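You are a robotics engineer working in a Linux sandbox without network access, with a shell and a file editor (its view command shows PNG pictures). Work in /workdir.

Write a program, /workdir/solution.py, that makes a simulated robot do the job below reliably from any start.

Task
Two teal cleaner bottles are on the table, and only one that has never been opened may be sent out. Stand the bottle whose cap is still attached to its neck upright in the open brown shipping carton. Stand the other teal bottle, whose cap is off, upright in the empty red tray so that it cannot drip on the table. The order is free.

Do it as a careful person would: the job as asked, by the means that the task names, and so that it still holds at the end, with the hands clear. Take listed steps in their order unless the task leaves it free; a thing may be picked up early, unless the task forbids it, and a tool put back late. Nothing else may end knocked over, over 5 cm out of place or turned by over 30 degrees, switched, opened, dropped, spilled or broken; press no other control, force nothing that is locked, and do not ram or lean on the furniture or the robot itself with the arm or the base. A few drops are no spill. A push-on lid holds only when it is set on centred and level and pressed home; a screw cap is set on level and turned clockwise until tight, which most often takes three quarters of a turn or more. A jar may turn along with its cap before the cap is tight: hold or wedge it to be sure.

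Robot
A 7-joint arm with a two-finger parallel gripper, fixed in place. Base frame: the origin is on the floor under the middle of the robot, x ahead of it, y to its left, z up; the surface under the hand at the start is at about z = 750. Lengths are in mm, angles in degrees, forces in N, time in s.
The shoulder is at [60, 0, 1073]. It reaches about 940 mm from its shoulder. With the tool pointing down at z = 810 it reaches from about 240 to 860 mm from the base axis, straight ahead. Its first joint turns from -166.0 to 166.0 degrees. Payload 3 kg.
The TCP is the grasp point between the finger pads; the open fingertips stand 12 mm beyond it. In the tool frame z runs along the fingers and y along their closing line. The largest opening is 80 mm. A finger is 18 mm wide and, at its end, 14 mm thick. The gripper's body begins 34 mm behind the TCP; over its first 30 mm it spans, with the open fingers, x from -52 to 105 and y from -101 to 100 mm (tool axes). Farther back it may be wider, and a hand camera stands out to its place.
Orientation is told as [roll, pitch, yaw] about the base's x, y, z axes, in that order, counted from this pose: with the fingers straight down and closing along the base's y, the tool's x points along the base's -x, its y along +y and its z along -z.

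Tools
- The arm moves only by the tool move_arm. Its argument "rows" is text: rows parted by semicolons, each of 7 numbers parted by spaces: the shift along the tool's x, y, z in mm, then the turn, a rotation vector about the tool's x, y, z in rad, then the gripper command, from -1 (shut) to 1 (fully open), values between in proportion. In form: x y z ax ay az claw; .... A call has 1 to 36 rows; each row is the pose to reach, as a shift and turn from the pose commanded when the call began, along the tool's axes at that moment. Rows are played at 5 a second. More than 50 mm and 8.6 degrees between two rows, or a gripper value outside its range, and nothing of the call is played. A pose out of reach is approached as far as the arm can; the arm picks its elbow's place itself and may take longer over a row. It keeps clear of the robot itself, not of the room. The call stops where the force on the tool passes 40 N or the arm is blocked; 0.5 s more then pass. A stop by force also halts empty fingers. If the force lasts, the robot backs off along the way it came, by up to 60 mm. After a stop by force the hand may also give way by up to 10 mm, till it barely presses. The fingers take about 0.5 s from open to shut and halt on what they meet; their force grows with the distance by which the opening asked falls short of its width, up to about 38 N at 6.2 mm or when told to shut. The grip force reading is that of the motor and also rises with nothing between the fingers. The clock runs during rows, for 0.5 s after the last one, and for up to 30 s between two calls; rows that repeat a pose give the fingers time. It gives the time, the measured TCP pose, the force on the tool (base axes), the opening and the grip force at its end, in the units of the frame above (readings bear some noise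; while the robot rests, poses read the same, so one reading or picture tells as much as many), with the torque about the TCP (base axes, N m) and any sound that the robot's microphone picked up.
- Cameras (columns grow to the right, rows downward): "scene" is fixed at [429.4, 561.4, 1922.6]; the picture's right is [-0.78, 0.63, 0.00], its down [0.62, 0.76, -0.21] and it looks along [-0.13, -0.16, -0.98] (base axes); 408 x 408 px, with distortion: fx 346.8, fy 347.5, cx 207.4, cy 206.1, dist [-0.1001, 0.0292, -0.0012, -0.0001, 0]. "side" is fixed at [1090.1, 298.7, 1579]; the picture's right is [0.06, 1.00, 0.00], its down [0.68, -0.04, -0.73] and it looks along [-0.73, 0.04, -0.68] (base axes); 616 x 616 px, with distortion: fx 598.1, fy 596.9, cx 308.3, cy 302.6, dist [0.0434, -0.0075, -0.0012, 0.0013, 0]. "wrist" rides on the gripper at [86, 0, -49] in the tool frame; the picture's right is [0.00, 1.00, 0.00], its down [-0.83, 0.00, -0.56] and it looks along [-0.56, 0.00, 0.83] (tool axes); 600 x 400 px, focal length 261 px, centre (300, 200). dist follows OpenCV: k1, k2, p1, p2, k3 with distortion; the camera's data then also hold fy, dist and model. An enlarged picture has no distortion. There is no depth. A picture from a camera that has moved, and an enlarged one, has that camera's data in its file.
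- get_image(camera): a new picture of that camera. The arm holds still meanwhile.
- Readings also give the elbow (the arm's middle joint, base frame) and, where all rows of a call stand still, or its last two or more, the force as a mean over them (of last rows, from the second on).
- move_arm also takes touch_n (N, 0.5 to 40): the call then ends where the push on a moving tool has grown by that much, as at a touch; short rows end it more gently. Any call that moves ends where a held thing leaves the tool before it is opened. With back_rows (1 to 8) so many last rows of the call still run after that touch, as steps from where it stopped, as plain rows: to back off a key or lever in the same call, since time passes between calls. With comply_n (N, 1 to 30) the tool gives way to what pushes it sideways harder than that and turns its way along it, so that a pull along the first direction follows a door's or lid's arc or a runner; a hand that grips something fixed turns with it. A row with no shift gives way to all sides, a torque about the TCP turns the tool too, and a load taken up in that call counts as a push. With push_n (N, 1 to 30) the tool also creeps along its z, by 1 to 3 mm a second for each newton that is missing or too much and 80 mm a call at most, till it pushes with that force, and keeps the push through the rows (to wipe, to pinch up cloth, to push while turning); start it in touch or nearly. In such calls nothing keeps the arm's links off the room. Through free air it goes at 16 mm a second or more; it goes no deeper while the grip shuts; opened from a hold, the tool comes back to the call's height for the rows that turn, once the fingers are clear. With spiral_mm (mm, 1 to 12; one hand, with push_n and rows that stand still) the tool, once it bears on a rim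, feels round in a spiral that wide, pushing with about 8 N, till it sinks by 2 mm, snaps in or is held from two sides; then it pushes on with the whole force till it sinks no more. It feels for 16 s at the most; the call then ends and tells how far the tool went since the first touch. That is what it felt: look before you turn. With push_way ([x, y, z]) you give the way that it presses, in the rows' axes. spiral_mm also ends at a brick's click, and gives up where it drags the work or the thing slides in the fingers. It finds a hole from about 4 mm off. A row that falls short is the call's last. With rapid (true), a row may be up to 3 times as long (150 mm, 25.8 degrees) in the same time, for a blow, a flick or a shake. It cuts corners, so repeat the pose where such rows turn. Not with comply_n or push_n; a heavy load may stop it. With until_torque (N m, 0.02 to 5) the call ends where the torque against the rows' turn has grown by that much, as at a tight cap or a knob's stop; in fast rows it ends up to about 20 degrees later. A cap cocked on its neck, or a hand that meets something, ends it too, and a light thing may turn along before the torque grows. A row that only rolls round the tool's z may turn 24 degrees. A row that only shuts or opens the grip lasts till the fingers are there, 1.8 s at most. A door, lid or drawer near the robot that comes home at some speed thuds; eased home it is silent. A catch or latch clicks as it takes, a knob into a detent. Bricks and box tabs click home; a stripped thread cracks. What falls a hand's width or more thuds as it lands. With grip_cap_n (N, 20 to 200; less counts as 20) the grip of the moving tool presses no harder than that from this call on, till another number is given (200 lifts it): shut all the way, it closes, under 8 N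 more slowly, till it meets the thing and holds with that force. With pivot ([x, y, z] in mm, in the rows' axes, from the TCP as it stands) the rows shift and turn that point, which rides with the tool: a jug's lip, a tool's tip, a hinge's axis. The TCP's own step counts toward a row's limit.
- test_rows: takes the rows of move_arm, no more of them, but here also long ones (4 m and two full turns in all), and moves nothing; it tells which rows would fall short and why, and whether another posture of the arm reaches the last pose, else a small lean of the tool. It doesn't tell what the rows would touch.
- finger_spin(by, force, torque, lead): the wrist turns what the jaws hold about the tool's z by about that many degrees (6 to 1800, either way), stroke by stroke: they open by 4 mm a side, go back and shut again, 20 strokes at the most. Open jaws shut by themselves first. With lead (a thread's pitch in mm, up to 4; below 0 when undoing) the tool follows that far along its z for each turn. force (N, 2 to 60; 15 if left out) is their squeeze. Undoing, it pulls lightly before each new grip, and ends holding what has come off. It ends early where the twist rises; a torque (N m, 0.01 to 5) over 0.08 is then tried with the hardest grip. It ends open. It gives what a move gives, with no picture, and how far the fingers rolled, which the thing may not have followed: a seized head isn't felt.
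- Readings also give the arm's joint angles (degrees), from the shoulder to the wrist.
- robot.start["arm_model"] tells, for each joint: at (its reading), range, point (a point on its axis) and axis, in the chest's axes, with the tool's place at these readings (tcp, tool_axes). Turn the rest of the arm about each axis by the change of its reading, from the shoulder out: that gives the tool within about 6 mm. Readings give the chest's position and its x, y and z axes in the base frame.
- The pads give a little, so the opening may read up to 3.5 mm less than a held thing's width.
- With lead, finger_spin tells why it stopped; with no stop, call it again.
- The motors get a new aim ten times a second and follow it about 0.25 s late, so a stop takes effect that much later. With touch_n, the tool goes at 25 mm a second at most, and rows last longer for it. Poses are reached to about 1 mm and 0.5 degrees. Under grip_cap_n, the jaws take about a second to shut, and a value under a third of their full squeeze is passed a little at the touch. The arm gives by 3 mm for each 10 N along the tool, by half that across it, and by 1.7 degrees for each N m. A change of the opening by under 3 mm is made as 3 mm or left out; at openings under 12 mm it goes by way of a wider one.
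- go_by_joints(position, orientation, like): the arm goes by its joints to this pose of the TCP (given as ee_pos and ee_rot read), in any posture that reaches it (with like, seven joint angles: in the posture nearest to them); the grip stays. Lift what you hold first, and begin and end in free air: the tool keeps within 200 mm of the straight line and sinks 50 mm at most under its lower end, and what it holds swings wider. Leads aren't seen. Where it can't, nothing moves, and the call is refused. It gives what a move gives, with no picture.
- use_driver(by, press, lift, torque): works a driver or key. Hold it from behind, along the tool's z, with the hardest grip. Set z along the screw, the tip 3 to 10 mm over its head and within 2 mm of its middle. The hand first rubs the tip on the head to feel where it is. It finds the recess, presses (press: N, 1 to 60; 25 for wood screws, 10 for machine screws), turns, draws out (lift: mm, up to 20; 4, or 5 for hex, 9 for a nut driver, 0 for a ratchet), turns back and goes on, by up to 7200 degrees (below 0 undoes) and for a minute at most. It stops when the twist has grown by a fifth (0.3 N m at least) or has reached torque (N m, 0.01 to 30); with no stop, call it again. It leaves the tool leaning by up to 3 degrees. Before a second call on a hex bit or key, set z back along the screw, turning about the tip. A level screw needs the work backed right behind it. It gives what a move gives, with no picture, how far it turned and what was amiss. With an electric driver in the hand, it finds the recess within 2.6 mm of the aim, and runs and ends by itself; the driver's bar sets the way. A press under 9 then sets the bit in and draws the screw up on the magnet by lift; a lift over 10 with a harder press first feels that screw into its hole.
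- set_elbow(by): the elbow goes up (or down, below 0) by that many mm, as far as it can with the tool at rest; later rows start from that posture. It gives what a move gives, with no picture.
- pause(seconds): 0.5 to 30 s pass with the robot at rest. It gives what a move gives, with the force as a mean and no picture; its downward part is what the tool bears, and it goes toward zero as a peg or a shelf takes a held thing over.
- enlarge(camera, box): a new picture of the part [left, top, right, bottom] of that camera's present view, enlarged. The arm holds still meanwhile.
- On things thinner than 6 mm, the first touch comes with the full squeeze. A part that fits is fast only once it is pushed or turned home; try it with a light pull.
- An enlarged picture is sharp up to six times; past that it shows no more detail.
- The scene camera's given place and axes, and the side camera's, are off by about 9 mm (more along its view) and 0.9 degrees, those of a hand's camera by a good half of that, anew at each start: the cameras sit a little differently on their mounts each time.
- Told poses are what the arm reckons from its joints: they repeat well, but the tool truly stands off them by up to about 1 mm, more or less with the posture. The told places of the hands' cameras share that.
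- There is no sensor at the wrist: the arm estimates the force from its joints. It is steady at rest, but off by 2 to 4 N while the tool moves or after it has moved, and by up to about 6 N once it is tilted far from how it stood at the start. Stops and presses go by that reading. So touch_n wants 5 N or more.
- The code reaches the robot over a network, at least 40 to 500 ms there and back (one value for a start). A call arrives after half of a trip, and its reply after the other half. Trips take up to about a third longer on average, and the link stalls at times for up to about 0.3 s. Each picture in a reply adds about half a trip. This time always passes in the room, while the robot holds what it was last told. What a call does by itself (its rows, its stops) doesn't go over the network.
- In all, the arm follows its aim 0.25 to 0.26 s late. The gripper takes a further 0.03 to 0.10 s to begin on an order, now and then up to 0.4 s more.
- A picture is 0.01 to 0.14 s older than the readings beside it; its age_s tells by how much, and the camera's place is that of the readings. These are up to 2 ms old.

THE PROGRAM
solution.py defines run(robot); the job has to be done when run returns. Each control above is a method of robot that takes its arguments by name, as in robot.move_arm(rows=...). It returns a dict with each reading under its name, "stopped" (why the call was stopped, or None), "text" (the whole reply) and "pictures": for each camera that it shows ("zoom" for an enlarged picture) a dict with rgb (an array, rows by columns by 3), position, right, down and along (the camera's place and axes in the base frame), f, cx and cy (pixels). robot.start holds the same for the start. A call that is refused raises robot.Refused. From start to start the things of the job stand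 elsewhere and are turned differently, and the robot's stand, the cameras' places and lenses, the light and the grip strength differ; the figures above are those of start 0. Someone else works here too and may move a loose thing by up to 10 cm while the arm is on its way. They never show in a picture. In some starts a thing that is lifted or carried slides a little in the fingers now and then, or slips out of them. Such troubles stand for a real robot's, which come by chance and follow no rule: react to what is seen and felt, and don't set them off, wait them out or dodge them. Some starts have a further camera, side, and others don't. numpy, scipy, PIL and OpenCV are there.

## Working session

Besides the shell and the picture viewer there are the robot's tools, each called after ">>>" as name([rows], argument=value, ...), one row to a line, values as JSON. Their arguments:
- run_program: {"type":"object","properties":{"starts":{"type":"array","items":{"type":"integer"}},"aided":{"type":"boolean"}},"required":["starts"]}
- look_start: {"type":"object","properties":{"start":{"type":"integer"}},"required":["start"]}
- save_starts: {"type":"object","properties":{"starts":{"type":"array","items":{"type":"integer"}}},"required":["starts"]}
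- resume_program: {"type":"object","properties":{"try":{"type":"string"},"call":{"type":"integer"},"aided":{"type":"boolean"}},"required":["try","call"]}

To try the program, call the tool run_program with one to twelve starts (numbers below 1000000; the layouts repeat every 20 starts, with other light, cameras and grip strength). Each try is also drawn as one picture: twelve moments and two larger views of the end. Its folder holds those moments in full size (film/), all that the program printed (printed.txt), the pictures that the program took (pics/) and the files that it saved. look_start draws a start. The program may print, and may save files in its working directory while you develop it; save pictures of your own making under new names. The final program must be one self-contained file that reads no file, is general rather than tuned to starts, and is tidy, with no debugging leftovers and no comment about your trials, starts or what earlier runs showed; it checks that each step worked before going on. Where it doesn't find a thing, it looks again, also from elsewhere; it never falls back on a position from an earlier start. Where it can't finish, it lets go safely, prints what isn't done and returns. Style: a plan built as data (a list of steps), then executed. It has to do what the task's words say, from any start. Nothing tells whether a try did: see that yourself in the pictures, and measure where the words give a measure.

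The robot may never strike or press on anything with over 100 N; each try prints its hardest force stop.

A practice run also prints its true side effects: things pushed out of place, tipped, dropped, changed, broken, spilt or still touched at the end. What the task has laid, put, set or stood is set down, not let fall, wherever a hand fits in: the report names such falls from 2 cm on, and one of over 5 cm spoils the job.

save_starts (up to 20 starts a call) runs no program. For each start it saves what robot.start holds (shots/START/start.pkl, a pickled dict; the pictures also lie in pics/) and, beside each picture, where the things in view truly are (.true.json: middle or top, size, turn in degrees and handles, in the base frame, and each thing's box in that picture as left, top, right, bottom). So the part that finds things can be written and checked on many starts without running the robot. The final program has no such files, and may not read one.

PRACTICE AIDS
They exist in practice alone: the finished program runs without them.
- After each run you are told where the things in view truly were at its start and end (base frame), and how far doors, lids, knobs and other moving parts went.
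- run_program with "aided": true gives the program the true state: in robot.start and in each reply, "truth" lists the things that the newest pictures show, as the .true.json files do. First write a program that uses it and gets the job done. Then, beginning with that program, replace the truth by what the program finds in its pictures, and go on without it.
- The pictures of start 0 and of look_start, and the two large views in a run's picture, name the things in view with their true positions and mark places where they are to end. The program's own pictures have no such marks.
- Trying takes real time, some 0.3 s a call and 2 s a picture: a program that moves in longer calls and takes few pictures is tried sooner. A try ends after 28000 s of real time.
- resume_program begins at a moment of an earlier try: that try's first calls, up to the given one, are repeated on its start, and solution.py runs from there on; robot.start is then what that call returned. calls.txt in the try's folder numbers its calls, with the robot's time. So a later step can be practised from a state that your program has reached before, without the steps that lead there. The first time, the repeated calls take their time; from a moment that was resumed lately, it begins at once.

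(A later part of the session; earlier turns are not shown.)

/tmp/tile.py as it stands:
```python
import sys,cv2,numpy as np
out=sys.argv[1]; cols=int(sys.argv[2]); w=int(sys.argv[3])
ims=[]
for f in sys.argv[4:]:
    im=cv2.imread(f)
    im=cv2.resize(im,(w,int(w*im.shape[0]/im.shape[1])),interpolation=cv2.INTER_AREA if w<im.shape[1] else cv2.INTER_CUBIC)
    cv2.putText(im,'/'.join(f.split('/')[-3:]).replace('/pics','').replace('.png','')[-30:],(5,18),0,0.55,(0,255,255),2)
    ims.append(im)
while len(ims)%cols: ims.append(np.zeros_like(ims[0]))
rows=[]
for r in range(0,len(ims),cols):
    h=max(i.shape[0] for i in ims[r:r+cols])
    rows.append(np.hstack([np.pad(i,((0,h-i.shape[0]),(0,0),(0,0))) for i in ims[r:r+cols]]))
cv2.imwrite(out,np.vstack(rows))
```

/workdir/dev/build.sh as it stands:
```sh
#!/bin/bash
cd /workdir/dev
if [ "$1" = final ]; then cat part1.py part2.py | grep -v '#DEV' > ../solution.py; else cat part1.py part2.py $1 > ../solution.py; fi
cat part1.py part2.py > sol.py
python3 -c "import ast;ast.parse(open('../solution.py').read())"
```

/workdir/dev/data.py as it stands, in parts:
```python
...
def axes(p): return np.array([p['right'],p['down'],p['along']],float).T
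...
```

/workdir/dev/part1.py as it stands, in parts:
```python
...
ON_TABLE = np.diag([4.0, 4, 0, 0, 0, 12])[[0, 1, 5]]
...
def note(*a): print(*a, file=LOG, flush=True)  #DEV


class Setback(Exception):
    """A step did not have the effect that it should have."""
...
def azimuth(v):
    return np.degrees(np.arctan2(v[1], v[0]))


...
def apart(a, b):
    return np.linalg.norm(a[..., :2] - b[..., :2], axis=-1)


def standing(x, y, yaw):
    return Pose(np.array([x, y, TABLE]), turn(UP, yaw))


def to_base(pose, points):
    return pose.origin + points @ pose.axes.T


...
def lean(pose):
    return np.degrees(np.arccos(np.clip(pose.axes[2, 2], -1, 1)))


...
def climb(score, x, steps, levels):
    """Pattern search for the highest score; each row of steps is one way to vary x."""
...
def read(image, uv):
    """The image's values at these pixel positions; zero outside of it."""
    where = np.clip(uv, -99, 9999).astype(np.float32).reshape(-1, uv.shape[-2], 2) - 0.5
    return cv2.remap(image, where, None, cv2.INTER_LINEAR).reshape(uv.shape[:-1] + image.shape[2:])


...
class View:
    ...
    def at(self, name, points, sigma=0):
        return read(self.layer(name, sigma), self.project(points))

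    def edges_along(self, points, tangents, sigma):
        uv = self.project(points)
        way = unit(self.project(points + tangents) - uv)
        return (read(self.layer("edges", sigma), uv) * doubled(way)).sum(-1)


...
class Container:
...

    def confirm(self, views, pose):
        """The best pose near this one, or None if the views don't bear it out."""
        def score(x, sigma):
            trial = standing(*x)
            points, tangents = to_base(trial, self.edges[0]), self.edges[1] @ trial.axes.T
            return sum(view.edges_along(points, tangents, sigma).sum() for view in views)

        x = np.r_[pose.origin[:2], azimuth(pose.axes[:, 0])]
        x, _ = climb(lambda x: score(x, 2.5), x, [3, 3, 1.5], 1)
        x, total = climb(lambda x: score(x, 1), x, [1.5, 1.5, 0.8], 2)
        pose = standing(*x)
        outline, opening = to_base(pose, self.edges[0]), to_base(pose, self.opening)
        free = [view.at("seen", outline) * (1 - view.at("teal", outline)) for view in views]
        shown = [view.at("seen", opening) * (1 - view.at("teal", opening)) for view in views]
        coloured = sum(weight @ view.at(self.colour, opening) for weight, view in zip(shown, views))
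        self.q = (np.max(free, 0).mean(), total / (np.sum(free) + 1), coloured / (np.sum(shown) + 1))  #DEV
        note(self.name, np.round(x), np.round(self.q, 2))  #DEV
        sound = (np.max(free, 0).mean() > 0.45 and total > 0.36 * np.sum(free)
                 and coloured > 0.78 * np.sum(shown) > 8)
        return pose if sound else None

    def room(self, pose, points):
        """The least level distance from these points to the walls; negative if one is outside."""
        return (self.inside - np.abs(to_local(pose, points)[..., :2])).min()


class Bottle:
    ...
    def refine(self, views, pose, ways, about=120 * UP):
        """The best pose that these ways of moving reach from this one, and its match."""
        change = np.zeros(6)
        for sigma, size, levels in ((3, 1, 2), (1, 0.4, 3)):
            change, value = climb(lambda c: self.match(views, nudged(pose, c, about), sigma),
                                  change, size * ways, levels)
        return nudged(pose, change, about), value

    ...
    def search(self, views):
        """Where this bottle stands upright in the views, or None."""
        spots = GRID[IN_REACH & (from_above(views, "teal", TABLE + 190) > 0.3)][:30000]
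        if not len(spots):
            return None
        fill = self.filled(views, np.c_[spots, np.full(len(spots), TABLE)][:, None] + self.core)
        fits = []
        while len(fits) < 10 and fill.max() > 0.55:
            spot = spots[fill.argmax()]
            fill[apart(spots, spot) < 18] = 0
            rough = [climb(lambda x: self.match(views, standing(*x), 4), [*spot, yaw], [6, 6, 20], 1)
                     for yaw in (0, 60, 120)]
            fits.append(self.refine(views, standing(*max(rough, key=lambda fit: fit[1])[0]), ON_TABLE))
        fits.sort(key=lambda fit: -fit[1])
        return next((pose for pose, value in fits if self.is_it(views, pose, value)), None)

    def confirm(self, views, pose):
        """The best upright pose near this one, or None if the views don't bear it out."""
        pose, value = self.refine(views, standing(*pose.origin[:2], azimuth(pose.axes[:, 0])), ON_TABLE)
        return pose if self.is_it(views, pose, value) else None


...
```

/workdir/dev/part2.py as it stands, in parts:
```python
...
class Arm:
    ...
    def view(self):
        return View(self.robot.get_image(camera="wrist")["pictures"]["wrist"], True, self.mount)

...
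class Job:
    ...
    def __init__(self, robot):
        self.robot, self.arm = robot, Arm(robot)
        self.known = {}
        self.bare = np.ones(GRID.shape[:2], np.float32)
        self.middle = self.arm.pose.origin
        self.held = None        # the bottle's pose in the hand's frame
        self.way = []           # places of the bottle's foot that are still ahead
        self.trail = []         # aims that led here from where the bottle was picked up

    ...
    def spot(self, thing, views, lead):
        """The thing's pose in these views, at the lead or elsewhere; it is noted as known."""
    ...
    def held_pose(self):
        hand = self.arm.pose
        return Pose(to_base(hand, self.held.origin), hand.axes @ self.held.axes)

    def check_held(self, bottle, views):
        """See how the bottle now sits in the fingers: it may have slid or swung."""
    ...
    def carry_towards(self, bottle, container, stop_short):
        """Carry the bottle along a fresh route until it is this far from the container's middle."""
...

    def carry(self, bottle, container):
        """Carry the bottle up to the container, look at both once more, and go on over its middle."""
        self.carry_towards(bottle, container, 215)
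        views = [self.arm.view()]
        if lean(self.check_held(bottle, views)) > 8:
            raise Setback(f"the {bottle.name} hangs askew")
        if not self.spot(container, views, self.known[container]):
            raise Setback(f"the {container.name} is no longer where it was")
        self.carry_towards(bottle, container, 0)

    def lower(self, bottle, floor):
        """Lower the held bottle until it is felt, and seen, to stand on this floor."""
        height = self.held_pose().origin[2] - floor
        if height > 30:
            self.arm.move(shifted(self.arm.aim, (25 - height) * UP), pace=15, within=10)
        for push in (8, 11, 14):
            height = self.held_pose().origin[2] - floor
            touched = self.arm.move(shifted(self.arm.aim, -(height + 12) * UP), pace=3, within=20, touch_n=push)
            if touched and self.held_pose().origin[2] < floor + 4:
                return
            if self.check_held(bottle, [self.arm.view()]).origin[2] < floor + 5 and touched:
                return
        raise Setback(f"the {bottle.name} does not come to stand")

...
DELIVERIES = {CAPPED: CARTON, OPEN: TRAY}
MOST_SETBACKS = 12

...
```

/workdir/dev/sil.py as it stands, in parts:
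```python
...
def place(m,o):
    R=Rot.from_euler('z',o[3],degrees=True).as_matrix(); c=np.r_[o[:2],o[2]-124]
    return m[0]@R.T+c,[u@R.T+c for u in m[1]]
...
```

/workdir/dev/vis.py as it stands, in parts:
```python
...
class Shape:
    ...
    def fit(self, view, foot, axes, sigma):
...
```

```bash
cd /workdir/dev; python3 - <<'E'
import re
s=open('part1.py').read()
old=s[s.index('    def confirm(self, views, pose):\n        """The best pose near this one, or None if the views don\'t bear it out."""\n        def score'):s.index('    def room(self')]
new='''    def confirm(self, views, lead, least_shown=0.55):
        """The best pose near the lead, or None if the views don't bear it out."""
        def score(x, sigma):
            trial = standing(*x)
            points, tangents = to_base(trial, self.edges[0]), self.edges[1] @ trial.axes.T
            return sum(view.edges_along(points, tangents, sigma).sum() for view in views)

        x = np.r_[lead.origin[:2], azimuth(lead.axes[:, 0])]
        x, _ = climb(lambda x: score(x, 2.5), x, [3, 3, 1.5], 1)
        x, total = climb(lambda x: score(x, 1), x, [1.5, 1.5, 0.8], 2)
        pose = standing(*x)
        outline, opening = to_base(pose, self.edges[0]), to_base(pose, self.opening)
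        free = [view.at("seen", outline) * (1 - view.at("teal", outline)) for view in views]
        shown = [view.at("seen", opening) * (1 - view.at("teal", opening)) for view in views]
        coloured = sum(weight @ view.at(self.colour, opening) for weight, view in zip(shown, views))
        self.q = (np.max(free, 0).mean(), total / (np.sum(free) + 1), coloured / (np.sum(shown) + 1))  #DEV
        note(self.name, np.round(x), np.round(self.q, 2))  #DEV
        sound = (np.max(free, 0).mean() > least_shown and total > 0.43 * np.sum(free)
                 and coloured >= 0.7 * np.sum(shown))
        return pose if sound else None

'''
s=s.replace(old,new)
s=s.replace('''            fits.append(self.refine(views, standing(*max(rough, key=lambda fit: fit[1])[0]), ON_TABLE))
''','''            fits.append(self.refine(views, standing(*max(rough, key=lambda fit: fit[1])[0]), ON_TABLE))
            fill[apart(spots, fits[-1][0].origin) < 30] = 0
''')
open('part1.py','w').write(s)
s=open('part2.py').read()
old=s[s.index('    def carry(self, bottle, container):'):s.index('    def lower(self')]
new='''    def glance(self, bottle, container):
        """With the bottle in hand, see how it hangs and whether the container is still in its place."""
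        views, lead = [self.arm.view()], self.known[container]
        if lean(self.check_held(bottle, views)) > 8:
            raise Setback(f"the {bottle.name} hangs askew")
        pose = container.confirm(views, lead, least_shown=0.1)
        if not (pose and apart(pose.origin, lead.origin) < 15 or self.spot(container, views, lead)):
            raise Setback(f"the {container.name} is no longer where it was")

    def carry(self, bottle, container):
        """Carry the bottle up to the container and then over its middle, with a look at each place."""
        self.carry_towards(bottle, container, 215)
        self.glance(bottle, container)
        for _ in range(3):
            self.carry_towards(bottle, container, 0)
            self.glance(bottle, container)
            if apart(self.held_pose().origin, self.known[container].origin) < 15:
                return
        raise Setback(f"the {bottle.name} does not come over the {container.name}")

'''
s=s.replace(old,new)
s=s.replace("        self.way = []           # places of the bottle's foot that are still ahead\n","")
s=s.replace("MOST_SETBACKS = 12","MOST_SETBACKS = 6")
open('part2.py','w').write(s)
E
./build.sh; sed -n '/== locate \[.open/,$p' ../runs/018_start5/log.txt | head -50 | cut -c1-170
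```

```text
== locate ['open bottle', 'red tray']
   354.5 [542.3, 17.6, 1130.8, -14.8, 0.2] F [-0.1, 1.4, -0.2] w 79.7 3  
   358.8 [456.6, 502.6, 1199.2, -15.1, 29.8] F [0.4, 1.8, -1.5] w 79.7 14  
red tray [524. 595.  93.] [1.   0.53 0.97]
   361.7 [476.3, 307.2, 1199.8, -15.0, 21.8] F [0.3, 1.4, -2.0] w 79.7 6  
open bottle [508.8 330.  750. ] 45 0.0 match 1.65 shade 0.05
== grasp ['open bottle', 'red tray']
   363.9 [503.5, 327.3, 1049.8, -14.8, 5.1] F [1.3, 1.2, -1.3] w 79.7 5  
open bottle [509.6 330.8 750. ] 45 0.0 match 1.25 shade 0.13
   366.2 [510.6, 330.9, 984.7, -15.2, 5.1] F [0.3, 1.8, 0.9] w 79.7 6  
   368.1 [510.5, 330.9, 984.8, -15.2, 5.1] F [0.5, 1.2, -0.2] w 33.8 4  
== carry ['open bottle', 'red tray']
   371.3 [520.6, 378.0, 1059.1, -15.0, 5.1] F [1.0, 3.5, -3.0] w 33.8 8  
held [ 1.2 -1.4 -0. ] [520.6 377.2 824.3] 0.1 1.14
red tray [524. 598.  92.] [0.51 0.68 0.94]
   375.1 [524.6, 598.4, 1057.9, -15.1, 5.1] F [0.6, 0.4, -2.8] w 33.8 13  
== set_down ['open bottle', 'red tray']
   376.9 [524.3, 598.3, 1013.3, -15.2, 5.2] F [2.3, 2.4, -3.3] w 33.8 5  
   379.9 [524.8, 597.6, 988.5, -15.1, 5.1] F [1.0, 1.1, -3.1] w 33.8 14 stopped in row 12: the force on the tool changed by as much as was ask 
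== let_go ['open bottle', 'red tray']
   381.6 [524.6, 597.8, 988.5, -15.1, 5.1] F [1.0, 1.4, -1.1] w 39.8 4  
   382.8 [524.7, 597.8, 988.5, -15.1, 5.1] F [1.0, 1.4, -1.1] w 79.9 2  
let go [-0.8  0.4 -0.3] 1.31
   385.1 [519.4, 594.5, 1058.2, -15.2, 5.1] F [1.0, 1.1, -0.7] w 79.9 6  
== confirm ['open bottle', 'red tray']
   386.6 [488.3, 553.8, 1130.0, -15.2, 5.1] F [0.9, 1.6, 0.2] w 79.9 4  
   388.6 [454.2, 504.9, 1200.0, -15.0, 29.3] F [1.3, 1.8, -0.9] w 79.9 6  
open bottle [524.2 596.8 750. ] 59 0.0 match 1.44 shade 0.13
red tray [524. 595.  92.] [1.   0.55 0.78]
confirm lean 0.0 room 32.2 [524. 597. 750.]
```

>>> run_program(starts=[21,22,23,24,25,26,27,28,29,30], aided=false)

```text
start 21: the program ran to its end; ended at 278 s after 193 calls; force stops 0; side effects: floor cleaner tipped; picture: runs/019_start21/film.png
truly, at the start (base frame, mm): cleaner bottle middle [558.0, 426.0, 874.0], turned 37.0 degrees; shipping carton top [656.0, 228.0, 752.0], turned -73.0 degrees; cleaner bottle middle [434.0, 605.0, 874.0], turned -33.0 degrees; outgoing post tray top [113.0, 769.0, 752.0], turned -4.0 degrees; lid middle [558.0, 426.0, 989.0], turned 37.0 degrees; lid middle [354.0, 707.0, 762.0], turned -135.0 degrees; outgoing post tray middle [113.0, 769.0, 775.0], turned -94.0 degrees; paper roll middle [509.0, 658.0, 778.0], turned -135.0 degrees; staple strip middle [453.0, 721.0, 755.0], turned -45.0 degrees
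truly, at the end (base frame, mm): cleaner bottle middle [654.0, 229.0, 877.0], turned 18.0 degrees; shipping carton top [656.0, 228.0, 752.0], turned -73.0 degrees; cleaner bottle middle [197.0, 64.0, 77.0], turned 4.0 degrees; outgoing post tray top [113.0, 769.0, 752.0], turned -4.0 degrees; lid middle [654.0, 229.0, 992.0], turned 18.0 degrees; shipping carton front flap middle [554.0, 197.0, 891.0], turned to 115.0 degrees (shut 0.0, open 130.0); shipping carton back flap middle [758.0, 259.0, 891.0], turned to 115.0 degrees (shut 0.0, open 130.0); shipping carton middle [656.0, 228.0, 800.0], turned -73.0 degrees
truly, parts that move: shipping carton front flap turns from 0 (shut) to 130 (open) degrees: 115 at the start, 115 to 115 on the way, 115 at the end; shipping carton back flap turns from 0 (shut) to 130 (open) degrees: 115 at the start, 115 to 115 on the way, 115 at the end; adding machine zero key slides from 0 (shut) to 3 (open) mm: -0 at the start, -0 to -0 on the way, -0 at the end; adding machine total key slides from 0 (shut) to 3 (open) mm: -0 at the start, -0 to -0 on the way, -0 at the end; heavy stapler lever turns from 0 (shut) to 32 (open) degrees: -0 at the start, -0 to -0 on the way, -0 at the end
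carry: the bottle slipped out of the fingers
carry: the bottle slipped out of the fingers
locate: the open bottle was not found
locate: the open bottle was not found
locate: the open bottle was not found
locate: the open bottle was not found
Not done: the open bottle does not stand in the red tray.

start 22: the program ran to its end; ended at 235 s after 126 calls; force stops 0; side effects: none; picture: runs/019_start22/film.png
truly, at the start (base frame, mm): cleaner bottle middle [491.0, 494.0, 874.0], turned 132.0 degrees; shipping carton top [627.0, 336.0, 752.0], turned 46.0 degrees; cleaner bottle middle [373.0, 607.0, 874.0], turned 20.0 degrees; outgoing post tray top [132.0, 812.0, 752.0], turned 175.0 degrees; lid middle [491.0, 494.0, 989.0], turned 132.0 degrees; shipping carton back flap middle [550.0, 410.0, 891.0], turned to 115.0 degrees (shut 0.0, open 130.0); shipping carton front flap middle [704.0, 262.0, 891.0], turned to 115.0 degrees (shut 0.0, open 130.0); shipping carton middle [627.0, 336.0, 800.0], turned 46.0 degrees
truly, at the end (base frame, mm): cleaner bottle middle [626.0, 339.0, 877.0], turned 115.0 degrees; cleaner bottle middle [132.0, 817.0, 878.0], turned 42.0 degrees; outgoing post tray top [132.0, 812.0, 752.0], turned 175.0 degrees; lid middle [626.0, 339.0, 993.0], turned 115.0 degrees; shipping carton back flap middle [550.0, 410.0, 891.0], turned to 115.0 degrees (shut 0.0, open 130.0); shipping carton front flap middle [704.0, 262.0, 891.0], turned to 115.0 degrees (shut 0.0, open 130.0); shipping carton middle [627.0, 336.0, 800.0], turned 46.0 degrees
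truly, parts that move: shipping carton back flap turns from 0 (shut) to 130 (open) degrees: 115 at the start, 115 to 115 on the way, 115 at the end; shipping carton front flap turns from 0 (shut) to 130 (open) degrees: 115 at the start, 115 to 115 on the way, 115 at the end; adding machine zero key slides from 0 (shut) to 3 (open) mm: -0 at the start, -0 to -0 on the way, -0 at the end; adding machine total key slides from 0 (shut) to 3 (open) mm: -0 at the start, -0 to -0 on the way, -0 at the end; adding machine one key slides from 0 (shut) to 3 (open) mm: -0 at the start, -0 to -0 on the way, -0 at the end; postal scale tare key slides from 0 (shut) to 3 (open) mm: -0 at the start, -0 to -0 on the way, -0 at the end
carry: the brown carton is no longer where it was
carry: the brown carton is no longer where it was
carry: the brown carton is no longer where it was
carry: the brown carton is no longer where it was
Both bottles stand where they belong.

start 23: the program ran to its end; ended at 346 s after 171 calls; force stops 0; side effects: none; picture: runs/019_start23/film.png
truly, at the start (base frame, mm): cleaner bottle middle [313.0, 414.0, 874.0], turned -33.0 degrees; shipping carton top [600.0, 188.0, 752.0], turned 34.0 degrees; cleaner bottle middle [343.0, 586.0, 874.0], turned -58.0 degrees; outgoing post tray top [80.0, 752.0, 752.0], turned -132.0 degrees; lid middle [313.0, 414.0, 989.0], turned -33.0 degrees; outgoing post tray middle [80.0, 752.0, 775.0], turned 138.0 degrees
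truly, at the end (base frame, mm): cleaner bottle middle [601.0, 191.0, 877.0], turned -73.0 degrees; shipping carton top [600.0, 187.0, 752.0], turned 34.0 degrees; cleaner bottle middle [341.0, 583.0, 874.0], turned -56.0 degrees; outgoing post tray top [80.0, 752.0, 752.0], turned -132.0 degrees; lid middle [601.0, 191.0, 992.0], turned -73.0 degrees; shipping carton back flap middle [541.0, 276.0, 891.0], turned to 115.0 degrees (shut 0.0, open 130.0); shipping carton front flap middle [660.0, 99.0, 891.0], turned to 115.0 degrees (shut 0.0, open 130.0); shipping carton middle [600.0, 187.0, 800.0], turned 34.0 degrees
truly, parts that move: shipping carton back flap turns from 0 (shut) to 130 (open) degrees: 115 at the start, 115 to 115 on the way, 115 at the end; shipping carton front flap turns from 0 (shut) to 130 (open) degrees: 115 at the start, 115 to 115 on the way, 115 at the end; adding machine total key slides from 0 (shut) to 3 (open) mm: -0 at the start, -0 to -0 on the way, -0 at the end; adding machine zero key slides from 0 (shut) to 3 (open) mm: -0 at the start, -0 to -0 on the way, -0 at the end; heavy stapler lever turns from 0 (shut) to 32 (open) degrees: -0 at the start, -0 to -0 on the way, -0 at the end; postal scale tare key slides from 0 (shut) to 3 (open) mm: -0 at the start, -0 to -0 on the way, -0 at the end
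carry: the brown carton is no longer where it was
carry: the red tray is no longer where it was
carry: the red tray is no longer where it was
carry: the red tray is no longer where it was
carry: the red tray is no longer where it was
carry: the red tray is no longer where it was
carry: the red tray is no longer where it was
Not done: the open bottle does not stand in the red tray.

start 24: the program ran to its end; ended at 80 s after 51 calls; force stops 0; side effects: none; picture: runs/019_start24/film.png
truly, at the start (base frame, mm): cleaner bottle middle [479.0, 416.0, 874.0], turned -13.0 degrees; shipping carton top [684.0, 282.0, 752.0], turned -56.0 degrees; cleaner bottle middle [371.0, 650.0, 874.0], turned 155.0 degrees; outgoing post tray top [188.0, 769.0, 752.0], turned -39.0 degrees; lid middle [479.0, 416.0, 989.0], turned -13.0 degrees; shipping carton front flap middle [595.0, 222.0, 891.0], turned to 115.0 degrees (shut 0.0, open 130.0); shipping carton back flap middle [772.0, 342.0, 891.0], turned to 115.0 degrees (shut 0.0, open 130.0); shipping carton middle [684.0, 282.0, 800.0], turned -56.0 degrees
truly, at the end (base frame, mm): cleaner bottle middle [682.0, 283.0, 877.0], turned -33.0 degrees; shipping carton top [684.0, 282.0, 752.0], turned -56.0 degrees; cleaner bottle middle [183.0, 764.0, 878.0], turned 170.0 degrees; outgoing post tray top [188.0, 769.0, 752.0], turned -39.0 degrees; lid middle [682.0, 283.0, 992.0], turned -33.0 degrees; shipping carton front flap middle [595.0, 222.0, 891.0], turned to 115.0 degrees (shut 0.0, open 130.0); shipping carton back flap middle [772.0, 342.0, 891.0], turned to 115.0 degrees (shut 0.0, open 130.0); shipping carton middle [684.0, 282.0, 800.0], turned -56.0 degrees
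truly, parts that move: shipping carton front flap turns from 0 (shut) to 130 (open) degrees: 115 at the start, 115 to 115 on the way, 115 at the end; shipping carton back flap turns from 0 (shut) to 130 (open) degrees: 115 at the start, 115 to 115 on the way, 115 at the end; adding machine total key slides from 0 (shut) to 3 (open) mm: -0 at the start, -0 to -0 on the way, -0 at the end; adding machine zero key slides from 0 (shut) to 3 (open) mm: -0 at the start, -0 to -0 on the way, -0 at the end; heavy stapler lever turns from 0 (shut) to 32 (open) degrees: -0 at the start, -0 to -0 on the way, -0 at the end
Both bottles stand where they belong.

start 25: the program ran to its end; ended at 86 s after 52 calls; force stops 0; side effects: none; picture: runs/019_start25/film.png
truly, at the start (base frame, mm): cleaner bottle middle [541.0, 20.0, 874.0], turned -78.0 degrees; shipping carton top [567.0, -218.0, 752.0], turned 58.0 degrees; cleaner bottle middle [508.0, 332.0, 874.0], turned -134.0 degrees; outgoing post tray top [521.0, 597.0, 752.0], turned -87.0 degrees; lid middle [541.0, 20.0, 989.0], turned -78.0 degrees; shipping carton back flap middle [476.0, -162.0, 891.0], turned to 115.0 degrees (shut 0.0, open 130.0); paper roll middle [775.0, 155.0, 778.0], turned 180.0 degrees; shipping carton middle [567.0, -218.0, 800.0], turned 58.0 degrees; lid middle [700.0, 300.0, 762.0], turned -180.0 degrees; shipping carton front flap middle [658.0, -274.0, 891.0], turned to 115.0 degrees (shut 0.0, open 130.0)
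truly, at the end (base frame, mm): cleaner bottle middle [569.0, -216.0, 877.0], turned -103.0 degrees; shipping carton top [567.0, -218.0, 752.0], turned 58.0 degrees; cleaner bottle middle [520.0, 597.0, 878.0], turned -118.0 degrees; outgoing post tray top [521.0, 597.0, 752.0], turned -87.0 degrees; lid middle [569.0, -216.0, 993.0], turned -103.0 degrees; shipping carton back flap middle [476.0, -162.0, 891.0], turned to 115.0 degrees (shut 0.0, open 130.0); shipping carton front flap middle [658.0, -274.0, 891.0], turned to 115.0 degrees (shut 0.0, open 130.0); shipping carton middle [567.0, -218.0, 800.0], turned 58.0 degrees
truly, parts that move: shipping carton back flap turns from 0 (shut) to 130 (open) degrees: 115 at the start, 115 to 115 on the way, 115 at the end; shipping carton front flap turns from 0 (shut) to 130 (open) degrees: 115 at the start, 115 to 115 on the way, 115 at the end; adding machine zero key slides from 0 (shut) to 3 (open) mm: -0 at the start, -0 to -0 on the way, -0 at the end; adding machine total key slides from 0 (shut) to 3 (open) mm: -0 at the start, -0 to -0 on the way, -0 at the end; adding machine one key slides from 0 (shut) to 3 (open) mm: -0 at the start, -0 to -0 on the way, -0 at the end; postal scale tare key slides from 0 (shut) to 3 (open) mm: -0 at the start, -0 to -0 on the way, -0 at the end
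Both bottles stand where they belong.

start 26: the program ran to its end; ended at 109 s after 63 calls; force stops 0; side effects: none; picture: runs/019_start26/film.png
truly, at the start (base frame, mm): cleaner bottle middle [371.0, 539.0, 874.0], turned -69.0 degrees; shipping carton top [610.0, 196.0, 752.0], turned 3.0 degrees; cleaner bottle middle [216.0, 629.0, 874.0], turned 29.0 degrees; outgoing post tray top [51.0, 764.0, 752.0], turned 60.0 degrees; shipping carton back flap middle [605.0, 303.0, 891.0], turned to 115.0 degrees (shut 0.0, open 130.0); shipping carton front flap middle [616.0, 89.0, 891.0], turned to 115.0 degrees (shut 0.0, open 130.0); shipping carton middle [610.0, 196.0, 800.0], turned 3.0 degrees; lid middle [371.0, 539.0, 989.0], turned -69.0 degrees; ink pad middle [764.0, 325.0, 756.0], turned -45.0 degrees; report middle [629.0, 516.0, 760.0], turned -133.0 degrees; report middle [629.0, 516.0, 753.0], turned -135.0 degrees
truly, at the end (base frame, mm): cleaner bottle middle [609.0, 197.0, 877.0], turned -109.0 degrees; shipping carton top [610.0, 196.0, 752.0], turned 3.0 degrees; cleaner bottle middle [48.0, 762.0, 878.0], turned 44.0 degrees; outgoing post tray top [51.0, 764.0, 752.0], turned 60.0 degrees; lid middle [609.0, 197.0, 992.0], turned -109.0 degrees; shipping carton front flap middle [616.0, 89.0, 891.0], turned to 115.0 degrees (shut 0.0, open 130.0); shipping carton back flap middle [605.0, 303.0, 891.0], turned to 115.0 degrees (shut 0.0, open 130.0); shipping carton middle [610.0, 196.0, 800.0], turned 3.0 degrees
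truly, parts that move: shipping carton back flap turns from 0 (shut) to 130 (open) degrees: 115 at the start, 115 to 115 on the way, 115 at the end; shipping carton front flap turns from 0 (shut) to 130 (open) degrees: 115 at the start, 115 to 115 on the way, 115 at the end; heavy stapler lever turns from 0 (shut) to 32 (open) degrees: -0 at the start, -0 to -0 on the way, -0 at the end; adding machine zero key slides from 0 (shut) to 3 (open) mm: -0 at the start, -0 to -0 on the way, -0 at the end; adding machine total key slides from 0 (shut) to 3 (open) mm: -0 at the start, -0 to -0 on the way, -0 at the end; postal scale tare key slides from 0 (shut) to 3 (open) mm: -0 at the start, -0 to -0 on the way, -0 at the end; postal scale power key slides from 0 (shut) to 3 (open) mm: -0 at the start, -0 to -0 on the way, -0 at the end
carry: the bottle slipped out of the fingers
Both bottles stand where they belong.

start 27: the program ran to its end; ended at 188 s after 108 calls; force stops 0; side effects: none; picture: runs/019_start27/film.png
truly, at the start (base frame, mm): cleaner bottle middle [440.0, 431.0, 874.0], turned 142.0 degrees; shipping carton top [605.0, 306.0, 752.0], turned 41.0 degrees; cleaner bottle middle [515.0, 506.0, 874.0], turned -33.0 degrees; outgoing post tray top [155.0, 689.0, 752.0], turned -39.0 degrees; shipping carton front flap middle [676.0, 226.0, 891.0], turned to 115.0 degrees (shut 0.0, open 130.0); shipping carton back flap middle [535.0, 386.0, 891.0], turned to 115.0 degrees (shut 0.0, open 130.0); lid middle [440.0, 431.0, 989.0], turned 142.0 degrees; shipping carton middle [605.0, 306.0, 800.0], turned 41.0 degrees
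truly, at the end (base frame, mm): cleaner bottle middle [601.0, 305.0, 877.0], turned 123.0 degrees; cleaner bottle middle [155.0, 686.0, 878.0], turned 0.0 degrees; outgoing post tray top [155.0, 689.0, 752.0], turned -39.0 degrees; lid middle [601.0, 305.0, 992.0], turned 123.0 degrees; shipping carton back flap middle [535.0, 386.0, 891.0], turned to 115.0 degrees (shut 0.0, open 130.0); shipping carton front flap middle [676.0, 225.0, 891.0], turned to 115.0 degrees (shut 0.0, open 130.0); shipping carton middle [605.0, 306.0, 800.0], turned 41.0 degrees
truly, parts that move: shipping carton front flap turns from 0 (shut) to 130 (open) degrees: 115 at the start, 115 to 115 on the way, 115 at the end; shipping carton back flap turns from 0 (shut) to 130 (open) degrees: 115 at the start, 115 to 115 on the way, 115 at the end; adding machine zero key slides from 0 (shut) to 3 (open) mm: -0 at the start, -0 to -0 on the way, -0 at the end; adding machine total key slides from 0 (shut) to 3 (open) mm: -0 at the start, -0 to -0 on the way, -0 at the end; adding machine one key slides from 0 (shut) to 3 (open) mm: -0 at the start, -0 to -0 on the way, -0 at the end; heavy stapler lever turns from 0 (shut) to 32 (open) degrees: -0 at the start, -0 to -0 on the way, -0 at the end; hole punch lever turns from 0 (shut) to 34 (open) degrees: -0 at the start, -0 to -0 on the way, -0 at the end; postal scale tare key slides from 0 (shut) to 3 (open) mm: -0 at the start, -0 to -0 on the way, -0 at the end
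carry: the brown carton is no longer where it was
carry: the brown carton is no longer where it was
carry: the brown carton is no longer where it was
Both bottles stand where they belong.

start 28: the program ran to its end; ended at 119 s after 71 calls; force stops 0; side effects: none; picture: runs/019_start28/film.png
truly, at the start (base frame, mm): cleaner bottle middle [423.0, 443.0, 874.0], turned -38.0 degrees; shipping carton top [582.0, 299.0, 752.0], turned 124.0 degrees; cleaner bottle middle [338.0, 577.0, 874.0], turned 145.0 degrees; outgoing post tray top [112.0, 755.0, 752.0], turned -92.0 degrees; lid middle [423.0, 443.0, 989.0], turned -38.0 degrees; outgoing post tray middle [112.0, 755.0, 775.0], turned 178.0 degrees
truly, at the end (base frame, mm): cleaner bottle middle [582.0, 299.0, 877.0], turned -59.0 degrees; shipping carton top [582.0, 299.0, 752.0], turned 124.0 degrees; cleaner bottle middle [110.0, 754.0, 878.0], turned 172.0 degrees; outgoing post tray top [112.0, 755.0, 752.0], turned -92.0 degrees; lid middle [582.0, 299.0, 992.0], turned -59.0 degrees; shipping carton back flap middle [493.0, 239.0, 891.0], turned to 115.0 degrees (shut 0.0, open 130.0); shipping carton front flap middle [670.0, 359.0, 891.0], turned to 115.0 degrees (shut 0.0, open 130.0); shipping carton middle [582.0, 299.0, 800.0], turned 124.0 degrees
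truly, parts that move: shipping carton back flap turns from 0 (shut) to 130 (open) degrees: 115 at the start, 115 to 115 on the way, 115 at the end; shipping carton front flap turns from 0 (shut) to 130 (open) degrees: 115 at the start, 115 to 115 on the way, 115 at the end; adding machine zero key slides from 0 (shut) to 3 (open) mm: -0 at the start, -0 to -0 on the way, -0 at the end; adding machine total key slides from 0 (shut) to 3 (open) mm: -0 at the start, -0 to -0 on the way, -0 at the end; heavy stapler lever turns from 0 (shut) to 32 (open) degrees: -0 at the start, -0 to -0 on the way, -0 at the end; label printer print key slides from 0 (shut) to 3 (open) mm: -0 at the start, -0 to -0 on the way, -0 at the end; postal scale tare key slides from 0 (shut) to 3 (open) mm: -0 at the start, -0 to -0 on the way, -0 at the end
carry: the red tray is no longer where it was
Both bottles stand where they belong.

start 29: the program ran to its end; ended at 86 s after 52 calls; force stops 0; side effects: none; picture: runs/019_start29/film.png
truly, at the start (base frame, mm): cleaner bottle middle [450.0, 437.0, 874.0], turned -167.0 degrees; shipping carton top [559.0, 245.0, 752.0], turned -62.0 degrees; cleaner bottle middle [279.0, 501.0, 874.0], turned 123.0 degrees; outgoing post tray top [28.0, 762.0, 752.0], turned -65.0 degrees; lid middle [450.0, 437.0, 989.0], turned -167.0 degrees; lid middle [283.0, 707.0, 762.0], turned -135.0 degrees; outgoing post tray middle [28.0, 762.0, 775.0], turned -155.0 degrees
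truly, at the end (base frame, mm): cleaner bottle middle [556.0, 245.0, 877.0], turned 171.0 degrees; shipping carton top [559.0, 245.0, 752.0], turned -62.0 degrees; cleaner bottle middle [27.0, 760.0, 878.0], turned 149.0 degrees; outgoing post tray top [28.0, 762.0, 752.0], turned -65.0 degrees; lid middle [556.0, 245.0, 992.0], turned 171.0 degrees; shipping carton front flap middle [464.0, 195.0, 891.0], turned to 115.0 degrees (shut 0.0, open 130.0); shipping carton back flap middle [653.0, 294.0, 891.0], turned to 115.0 degrees (shut 0.0, open 130.0); shipping carton middle [559.0, 245.0, 800.0], turned -62.0 degrees
truly, parts that move: shipping carton front flap turns from 0 (shut) to 130 (open) degrees: 115 at the start, 115 to 115 on the way, 115 at the end; shipping carton back flap turns from 0 (shut) to 130 (open) degrees: 115 at the start, 115 to 115 on the way, 115 at the end; adding machine zero key slides from 0 (shut) to 3 (open) mm: -0 at the start, -0 to -0 on the way, -0 at the end; adding machine total key slides from 0 (shut) to 3 (open) mm: -0 at the start, -0 to -0 on the way, -0 at the end; adding machine one key slides from 0 (shut) to 3 (open) mm: -0 at the start, -0 to -0 on the way, -0 at the end; heavy stapler lever turns from 0 (shut) to 32 (open) degrees: -0 at the start, -0 to -0 on the way, -0 at the end; postal scale tare key slides from 0 (shut) to 3 (open) mm: -0 at the start, -0 to -0 on the way, -0 at the end
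Both bottles stand where they belong.

start 30: the program ran to its end; ended at 267 s after 138 calls; force stops 0; side effects: none; picture: runs/019_start30/film.png
truly, at the start (base frame, mm): cleaner bottle middle [473.0, 385.0, 874.0], turned 57.0 degrees; shipping carton top [682.0, 107.0, 752.0], turned -57.0 degrees; cleaner bottle middle [410.0, 492.0, 874.0], turned 77.0 degrees; outgoing post tray top [110.0, 721.0, 752.0], turned 137.0 degrees; shipping carton front flap middle [593.0, 49.0, 891.0], turned to 115.0 degrees (shut 0.0, open 130.0); lid middle [473.0, 385.0, 989.0], turned 57.0 degrees; shipping carton back flap middle [772.0, 165.0, 891.0], turned to 115.0 degrees (shut 0.0, open 130.0); shipping carton middle [682.0, 107.0, 800.0], turned -57.0 degrees
truly, at the end (base frame, mm): cleaner bottle middle [680.0, 107.0, 877.0], turned 24.0 degrees; shipping carton top [682.0, 107.0, 752.0], turned -57.0 degrees; cleaner bottle middle [411.0, 485.0, 874.0], turned 80.0 degrees; outgoing post tray top [110.0, 721.0, 752.0], turned 137.0 degrees; lid middle [680.0, 107.0, 992.0], turned 24.0 degrees; shipping carton front flap middle [593.0, 49.0, 891.0], turned to 115.0 degrees (shut 0.0, open 130.0); shipping carton back flap middle [772.0, 165.0, 891.0], turned to 115.0 degrees (shut 0.0, open 130.0); shipping carton middle [682.0, 107.0, 800.0], turned -57.0 degrees
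truly, parts that move: shipping carton front flap turns from 0 (shut) to 130 (open) degrees: 115 at the start, 115 to 115 on the way, 115 at the end; shipping carton back flap turns from 0 (shut) to 130 (open) degrees: 115 at the start, 115 to 115 on the way, 115 at the end; adding machine zero key slides from 0 (shut) to 3 (open) mm: -0 at the start, -0 to -0 on the way, -0 at the end; adding machine total key slides from 0 (shut) to 3 (open) mm: -0 at the start, -0 to -0 on the way, -0 at the end; heavy stapler lever turns from 0 (shut) to 32 (open) degrees: -0 at the start, -0 to -0 on the way, -0 at the end; postal scale tare key slides from 0 (shut) to 3 (open) mm: -0 at the start, -0 to -0 on the way, -0 at the end
carry: the red tray is no longer where it was
carry: the red tray is no longer where it was
carry: the red tray is no longer where it was
carry: the red tray is no longer where it was
carry: the red tray is no longer where it was
carry: the bottle slipped out of the fingers
Not done: the open bottle does not stand in the red tray.
```

```bash
cd /workdir; for s in 22 23 27 28 30; do echo "# $s"; grep -B4 '^!!' runs/019_start$s/log.txt | cut -c1-130 | grep -v '^--' | head -10; done; echo; for s in 21 26 30; do echo "# $s"; grep -B3 -A1 'left the tool' runs/019_start$s/log.txt | cut -c1-130; done
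```

```text
# 22
held [1.5 3.7 0.2] [420.7 280.3 823.9] 0.7 0.71
brown carton [629. 338.  47.] [0.12 0.4  0.39]
brown carton [629. 338.  47.] [0.12 0.4  0.39]
brown carton [239. 398.  31.] [0.52 0.2  0.42]
!! the brown carton is no longer where it was
held [ 1.8 -0.2 -8.2] [418.9 277.9 815.8] 0.2 0.65
brown carton [629. 339.  47.] [0.12 0.38 0.5 ]
brown carton [629. 339.  47.] [0.12 0.38 0.5 ]
brown carton [240. 398.  30.] [0.5  0.18 0.4 ]
!! the brown carton is no longer where it was
# 23
held [ 0.6 -1.1  0.6] [603.7 187.8 824.3] 0.5 1.05
brown carton [602. 189.  33.] [0.62 0.55 0.66]
brown carton [602. 189.  33.] [0.62 0.55 0.66]
brown carton [602. 189.  33.] [0.62 0.55 0.67]
!! the brown carton is no longer where it was
held [ 0.  0. -0.] [ 80.7 756.8 824.4] 1.2 0.96
red tray [ 81. 754.  48.] [0.67 0.51 0.63]
red tray [ 81. 754.  48.] [0.67 0.51 0.63]
red tray [ 81. 754.  48.] [0.67 0.51 0.63]
!! the red tray is no longer where it was
# 27
held [-0.8 -0.4  1. ] [600.3 305.4 823.9] 0.5 1.0
brown carton [604. 305.  41.] [0.58 0.49 0.65]
brown carton [604. 305.  41.] [0.58 0.49 0.65]
brown carton [570. 104.  17.] [0.46 0.17 0.7 ]
!! the brown carton is no longer where it was
held [0.4 0.6 1.4] [392.2 264.2 824.7] 0.3 0.76
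brown carton [608. 304.  43.] [0.13 0.44 0.3 ]
brown carton [608. 304.  43.] [0.13 0.44 0.3 ]
brown carton [411.  65.  19.] [0.58 0.19 0.59]
!! the brown carton is no longer where it was
# 28
held [-0.1  0.9  0. ] [112.  758.2 823.4] 1.1 1.08
red tray [112. 758.  88.] [0.54 0.61 0.67]
red tray [112. 758.  88.] [0.54 0.61 0.67]
red tray [112. 758.  88.] [0.54 0.61 0.67]
!! the red tray is no longer where it was
# 30
held [-0.3 -1.   0. ] [109.5 716.5 825.2] 0.5 1.16
red tray [110. 718. 137.] [0.71 0.66 0.63]
red tray [110. 718. 137.] [0.71 0.66 0.63]
red tray [110. 718. 136.] [0.71 0.66 0.63]
!! the red tray is no longer where it was
held [-0.  -0.8  0. ] [110.8 716.7 824.1] 0.5 1.23
red tray [110. 718. 136.] [0.7  0.66 0.63]
red tray [110. 718. 136.] [0.7  0.66 0.63]
red tray [110. 718. 136.] [0.7  0.66 0.63]
!! the red tray is no longer where it was

# 21
   57.7 [435.3, 604.9, 985.0, -14.9, 10.2] F [1.3, 1.9, -0.6] w 79.6 6  
   59.5 [435.0, 604.9, 985.4, -14.9, 10.0] F [1.2, 0.8, 0.3] w 33.7 4  
== carry ['open bottle', 'red tray']
   61.1 [429.9, 605.2, 1058.4, -14.7, 9.9] F [3.1, 1.3, -0.3] w 0.0 16 stopped in row 5: the held thing left the tool; the command
!! the bottle slipped out of the fingers
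--
   80.3 [247.8, 593.7, 1061.2, -14.8, 10.3] F [0.3, 2.4, -0.2] w 23.0 15  
held [ 4.8 -2.7  5.2] [250.5 593.4 830.9] 0.8 0.44
red tray [112. 768. 175.] [0.73 0.59 0.98]
   81.2 [246.0, 594.3, 1059.2, -15.0, 10.2] F [2.5, 1.1, 0.3] w 0.0 13 stopped in row 1: the held thing left the tool; the command
!! the bottle slipped out of the fingers
# 26
   66.1 [214.8, 628.8, 986.1, -15.2, 5.1] F [-0.4, 1.6, 0.1] w 79.5 6  
   67.9 [214.8, 628.8, 986.2, -15.2, 5.2] F [-0.2, 1.5, 0.1] w 34.0 4  
== carry ['open bottle', 'red tray']
   69.6 [214.3, 628.6, 1058.8, -15.2, 5.1] F [0.3, 1.8, 0.1] w 0.0 5 stopped in row 5: the held thing left the tool; the commanded
!! the bottle slipped out of the fingers
# 30
red tray [111. 718. 137.] [0.71 0.66 0.63]
!! the red tray is no longer where it was
   196.8 [411.0, 489.5, 1058.7, -15.0, 0.0] F [-0.2, 2.8, -3.9] w 33.6 21  
   199.3 [410.8, 489.4, 1012.0, -15.0, -0.1] F [-0.8, 2.4, 0.2] w 0.0 5 stopped in row 5: the held thing left the tool; the comman
   202.0 [410.8, 489.4, 1012.1, -15.0, -0.1] F [-0.5, 2.5, 0.1] w 80.0 8  
--
   254.3 [410.5, 485.2, 985.7, -15.1, -0.2] F [-1.3, 1.1, 0.3] w 80.0 6  
   256.3 [410.6, 484.7, 984.8, -15.0, -0.4] F [-2.2, 1.3, 0.6] w 33.6 4  
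== carry ['open bottle', 'red tray']
   258.2 [400.2, 492.0, 1059.2, -15.2, -0.3] F [-0.9, 1.3, -1.3] w 0.0 13 stopped in row 5: the held thing left the tool; the comm
!! the bottle slipped out of the fingers
```

View /workdir/runs/019_start21/film.png

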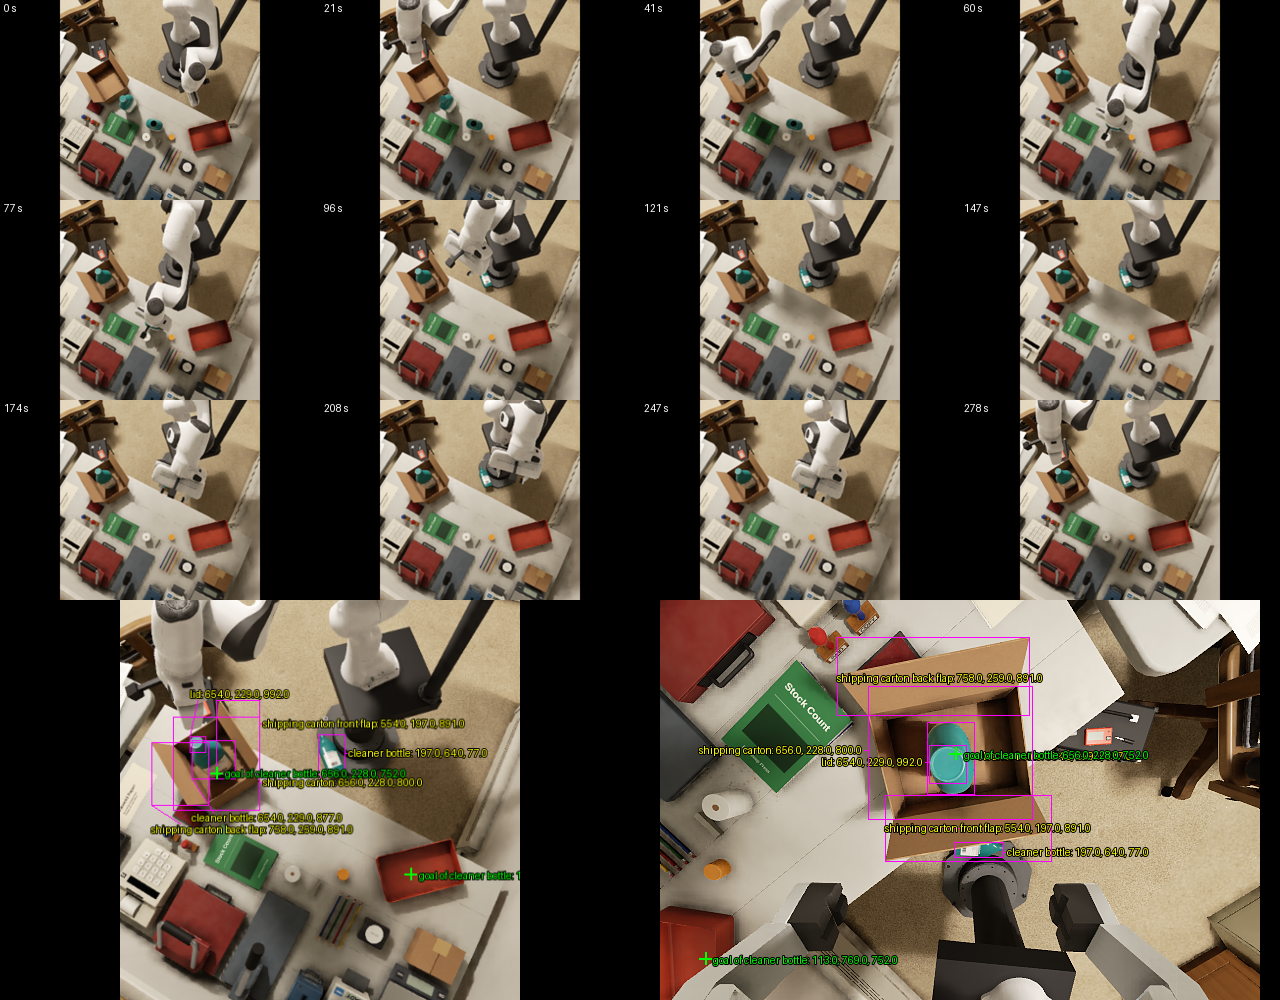

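```bash
cd /workdir; grep -n "" runs/019_start21/calls.txt | sed -n 44,62p | cut -c1-120; ls runs/019_start21/pics | grep png | head -30 | tr '\n' ' '; ls runs/019_start22/pics | grep png | head -14 | tr '\n' ' ';  ls runs/019_start30/pics | grep png | head -24 | tr '\n' ' '
```

```text
44:44 70.8 s get_image
45:45 72.8 s move_arm
46:46 72.9 s get_image
47:47 74.8 s move_arm
48:48 76.6 s move_arm
49:49 80.3 s move_arm
50:50 80.4 s get_image
51:51 81.2 s move_arm
52:52 83.8 s move_arm
53:53 85.5 s move_arm
54:54 87.3 s move_arm
55:55 87.4 s get_image
56:56 89.0 s move_arm
57:57 89.1 s get_image
58:58 91.4 s move_arm
59:59 91.5 s get_image
60:60 93.5 s move_arm
61:61 93.6 s get_image
62:62 95.8 s move_arm
000_scene.png 000_side.png 000_wrist.png 005_wrist.png 008_wrist.png 010_wrist.png 013_wrist.png 015_wrist.png 017_wrist.png 022_wrist.png 025_wrist.png 031_wrist.png 036_wrist.png 038_wrist.png 041_wrist.png 043_wrist.png 052_wrist.png 055_wrist.png 057_wrist.png 062_wrist.png 068_wrist.png 071_wrist.png 073_wrist.png 075_wrist.png 078_wrist.png 080_wrist.png 083_wrist.png 085_wrist.png 088_wrist.png 090_wrist.png 000_scene.png 000_side.png 000_wrist.png 005_wrist.png 008_wrist.png 010_wrist.png 013_wrist.png 015_wrist.png 017_wrist.png 023_wrist.png 031_wrist.png 036_wrist.png 038_wrist.png 040_wrist.png 000_scene.png 000_side.png 000_wrist.png 004_wrist.png 007_wrist.png 009_wrist.png 012_wrist.png 014_wrist.png 017_wrist.png 022_wrist.png 024_wrist.png 031_wrist.png 036_wrist.png 039_wrist.png 041_wrist.png 044_wrist.png 049_wrist.png 051_wrist.png 059_wrist.png 064_wrist.png 067_wrist.png 069_wrist.png 074_wrist.png 077_wrist.png 
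```

```bash
cd /workdir; python3 /tmp/tile.py view/a.png 2 600 runs/019_start21/pics/068_wrist.png runs/019_start21/pics/062_wrist.png runs/019_start22/pics/023_wrist.png runs/019_start30/pics/051_wrist.png runs/019_start30/pics/024_wrist.png runs/019_start21/pics/008_wrist.png
```

```text
(no output)
```

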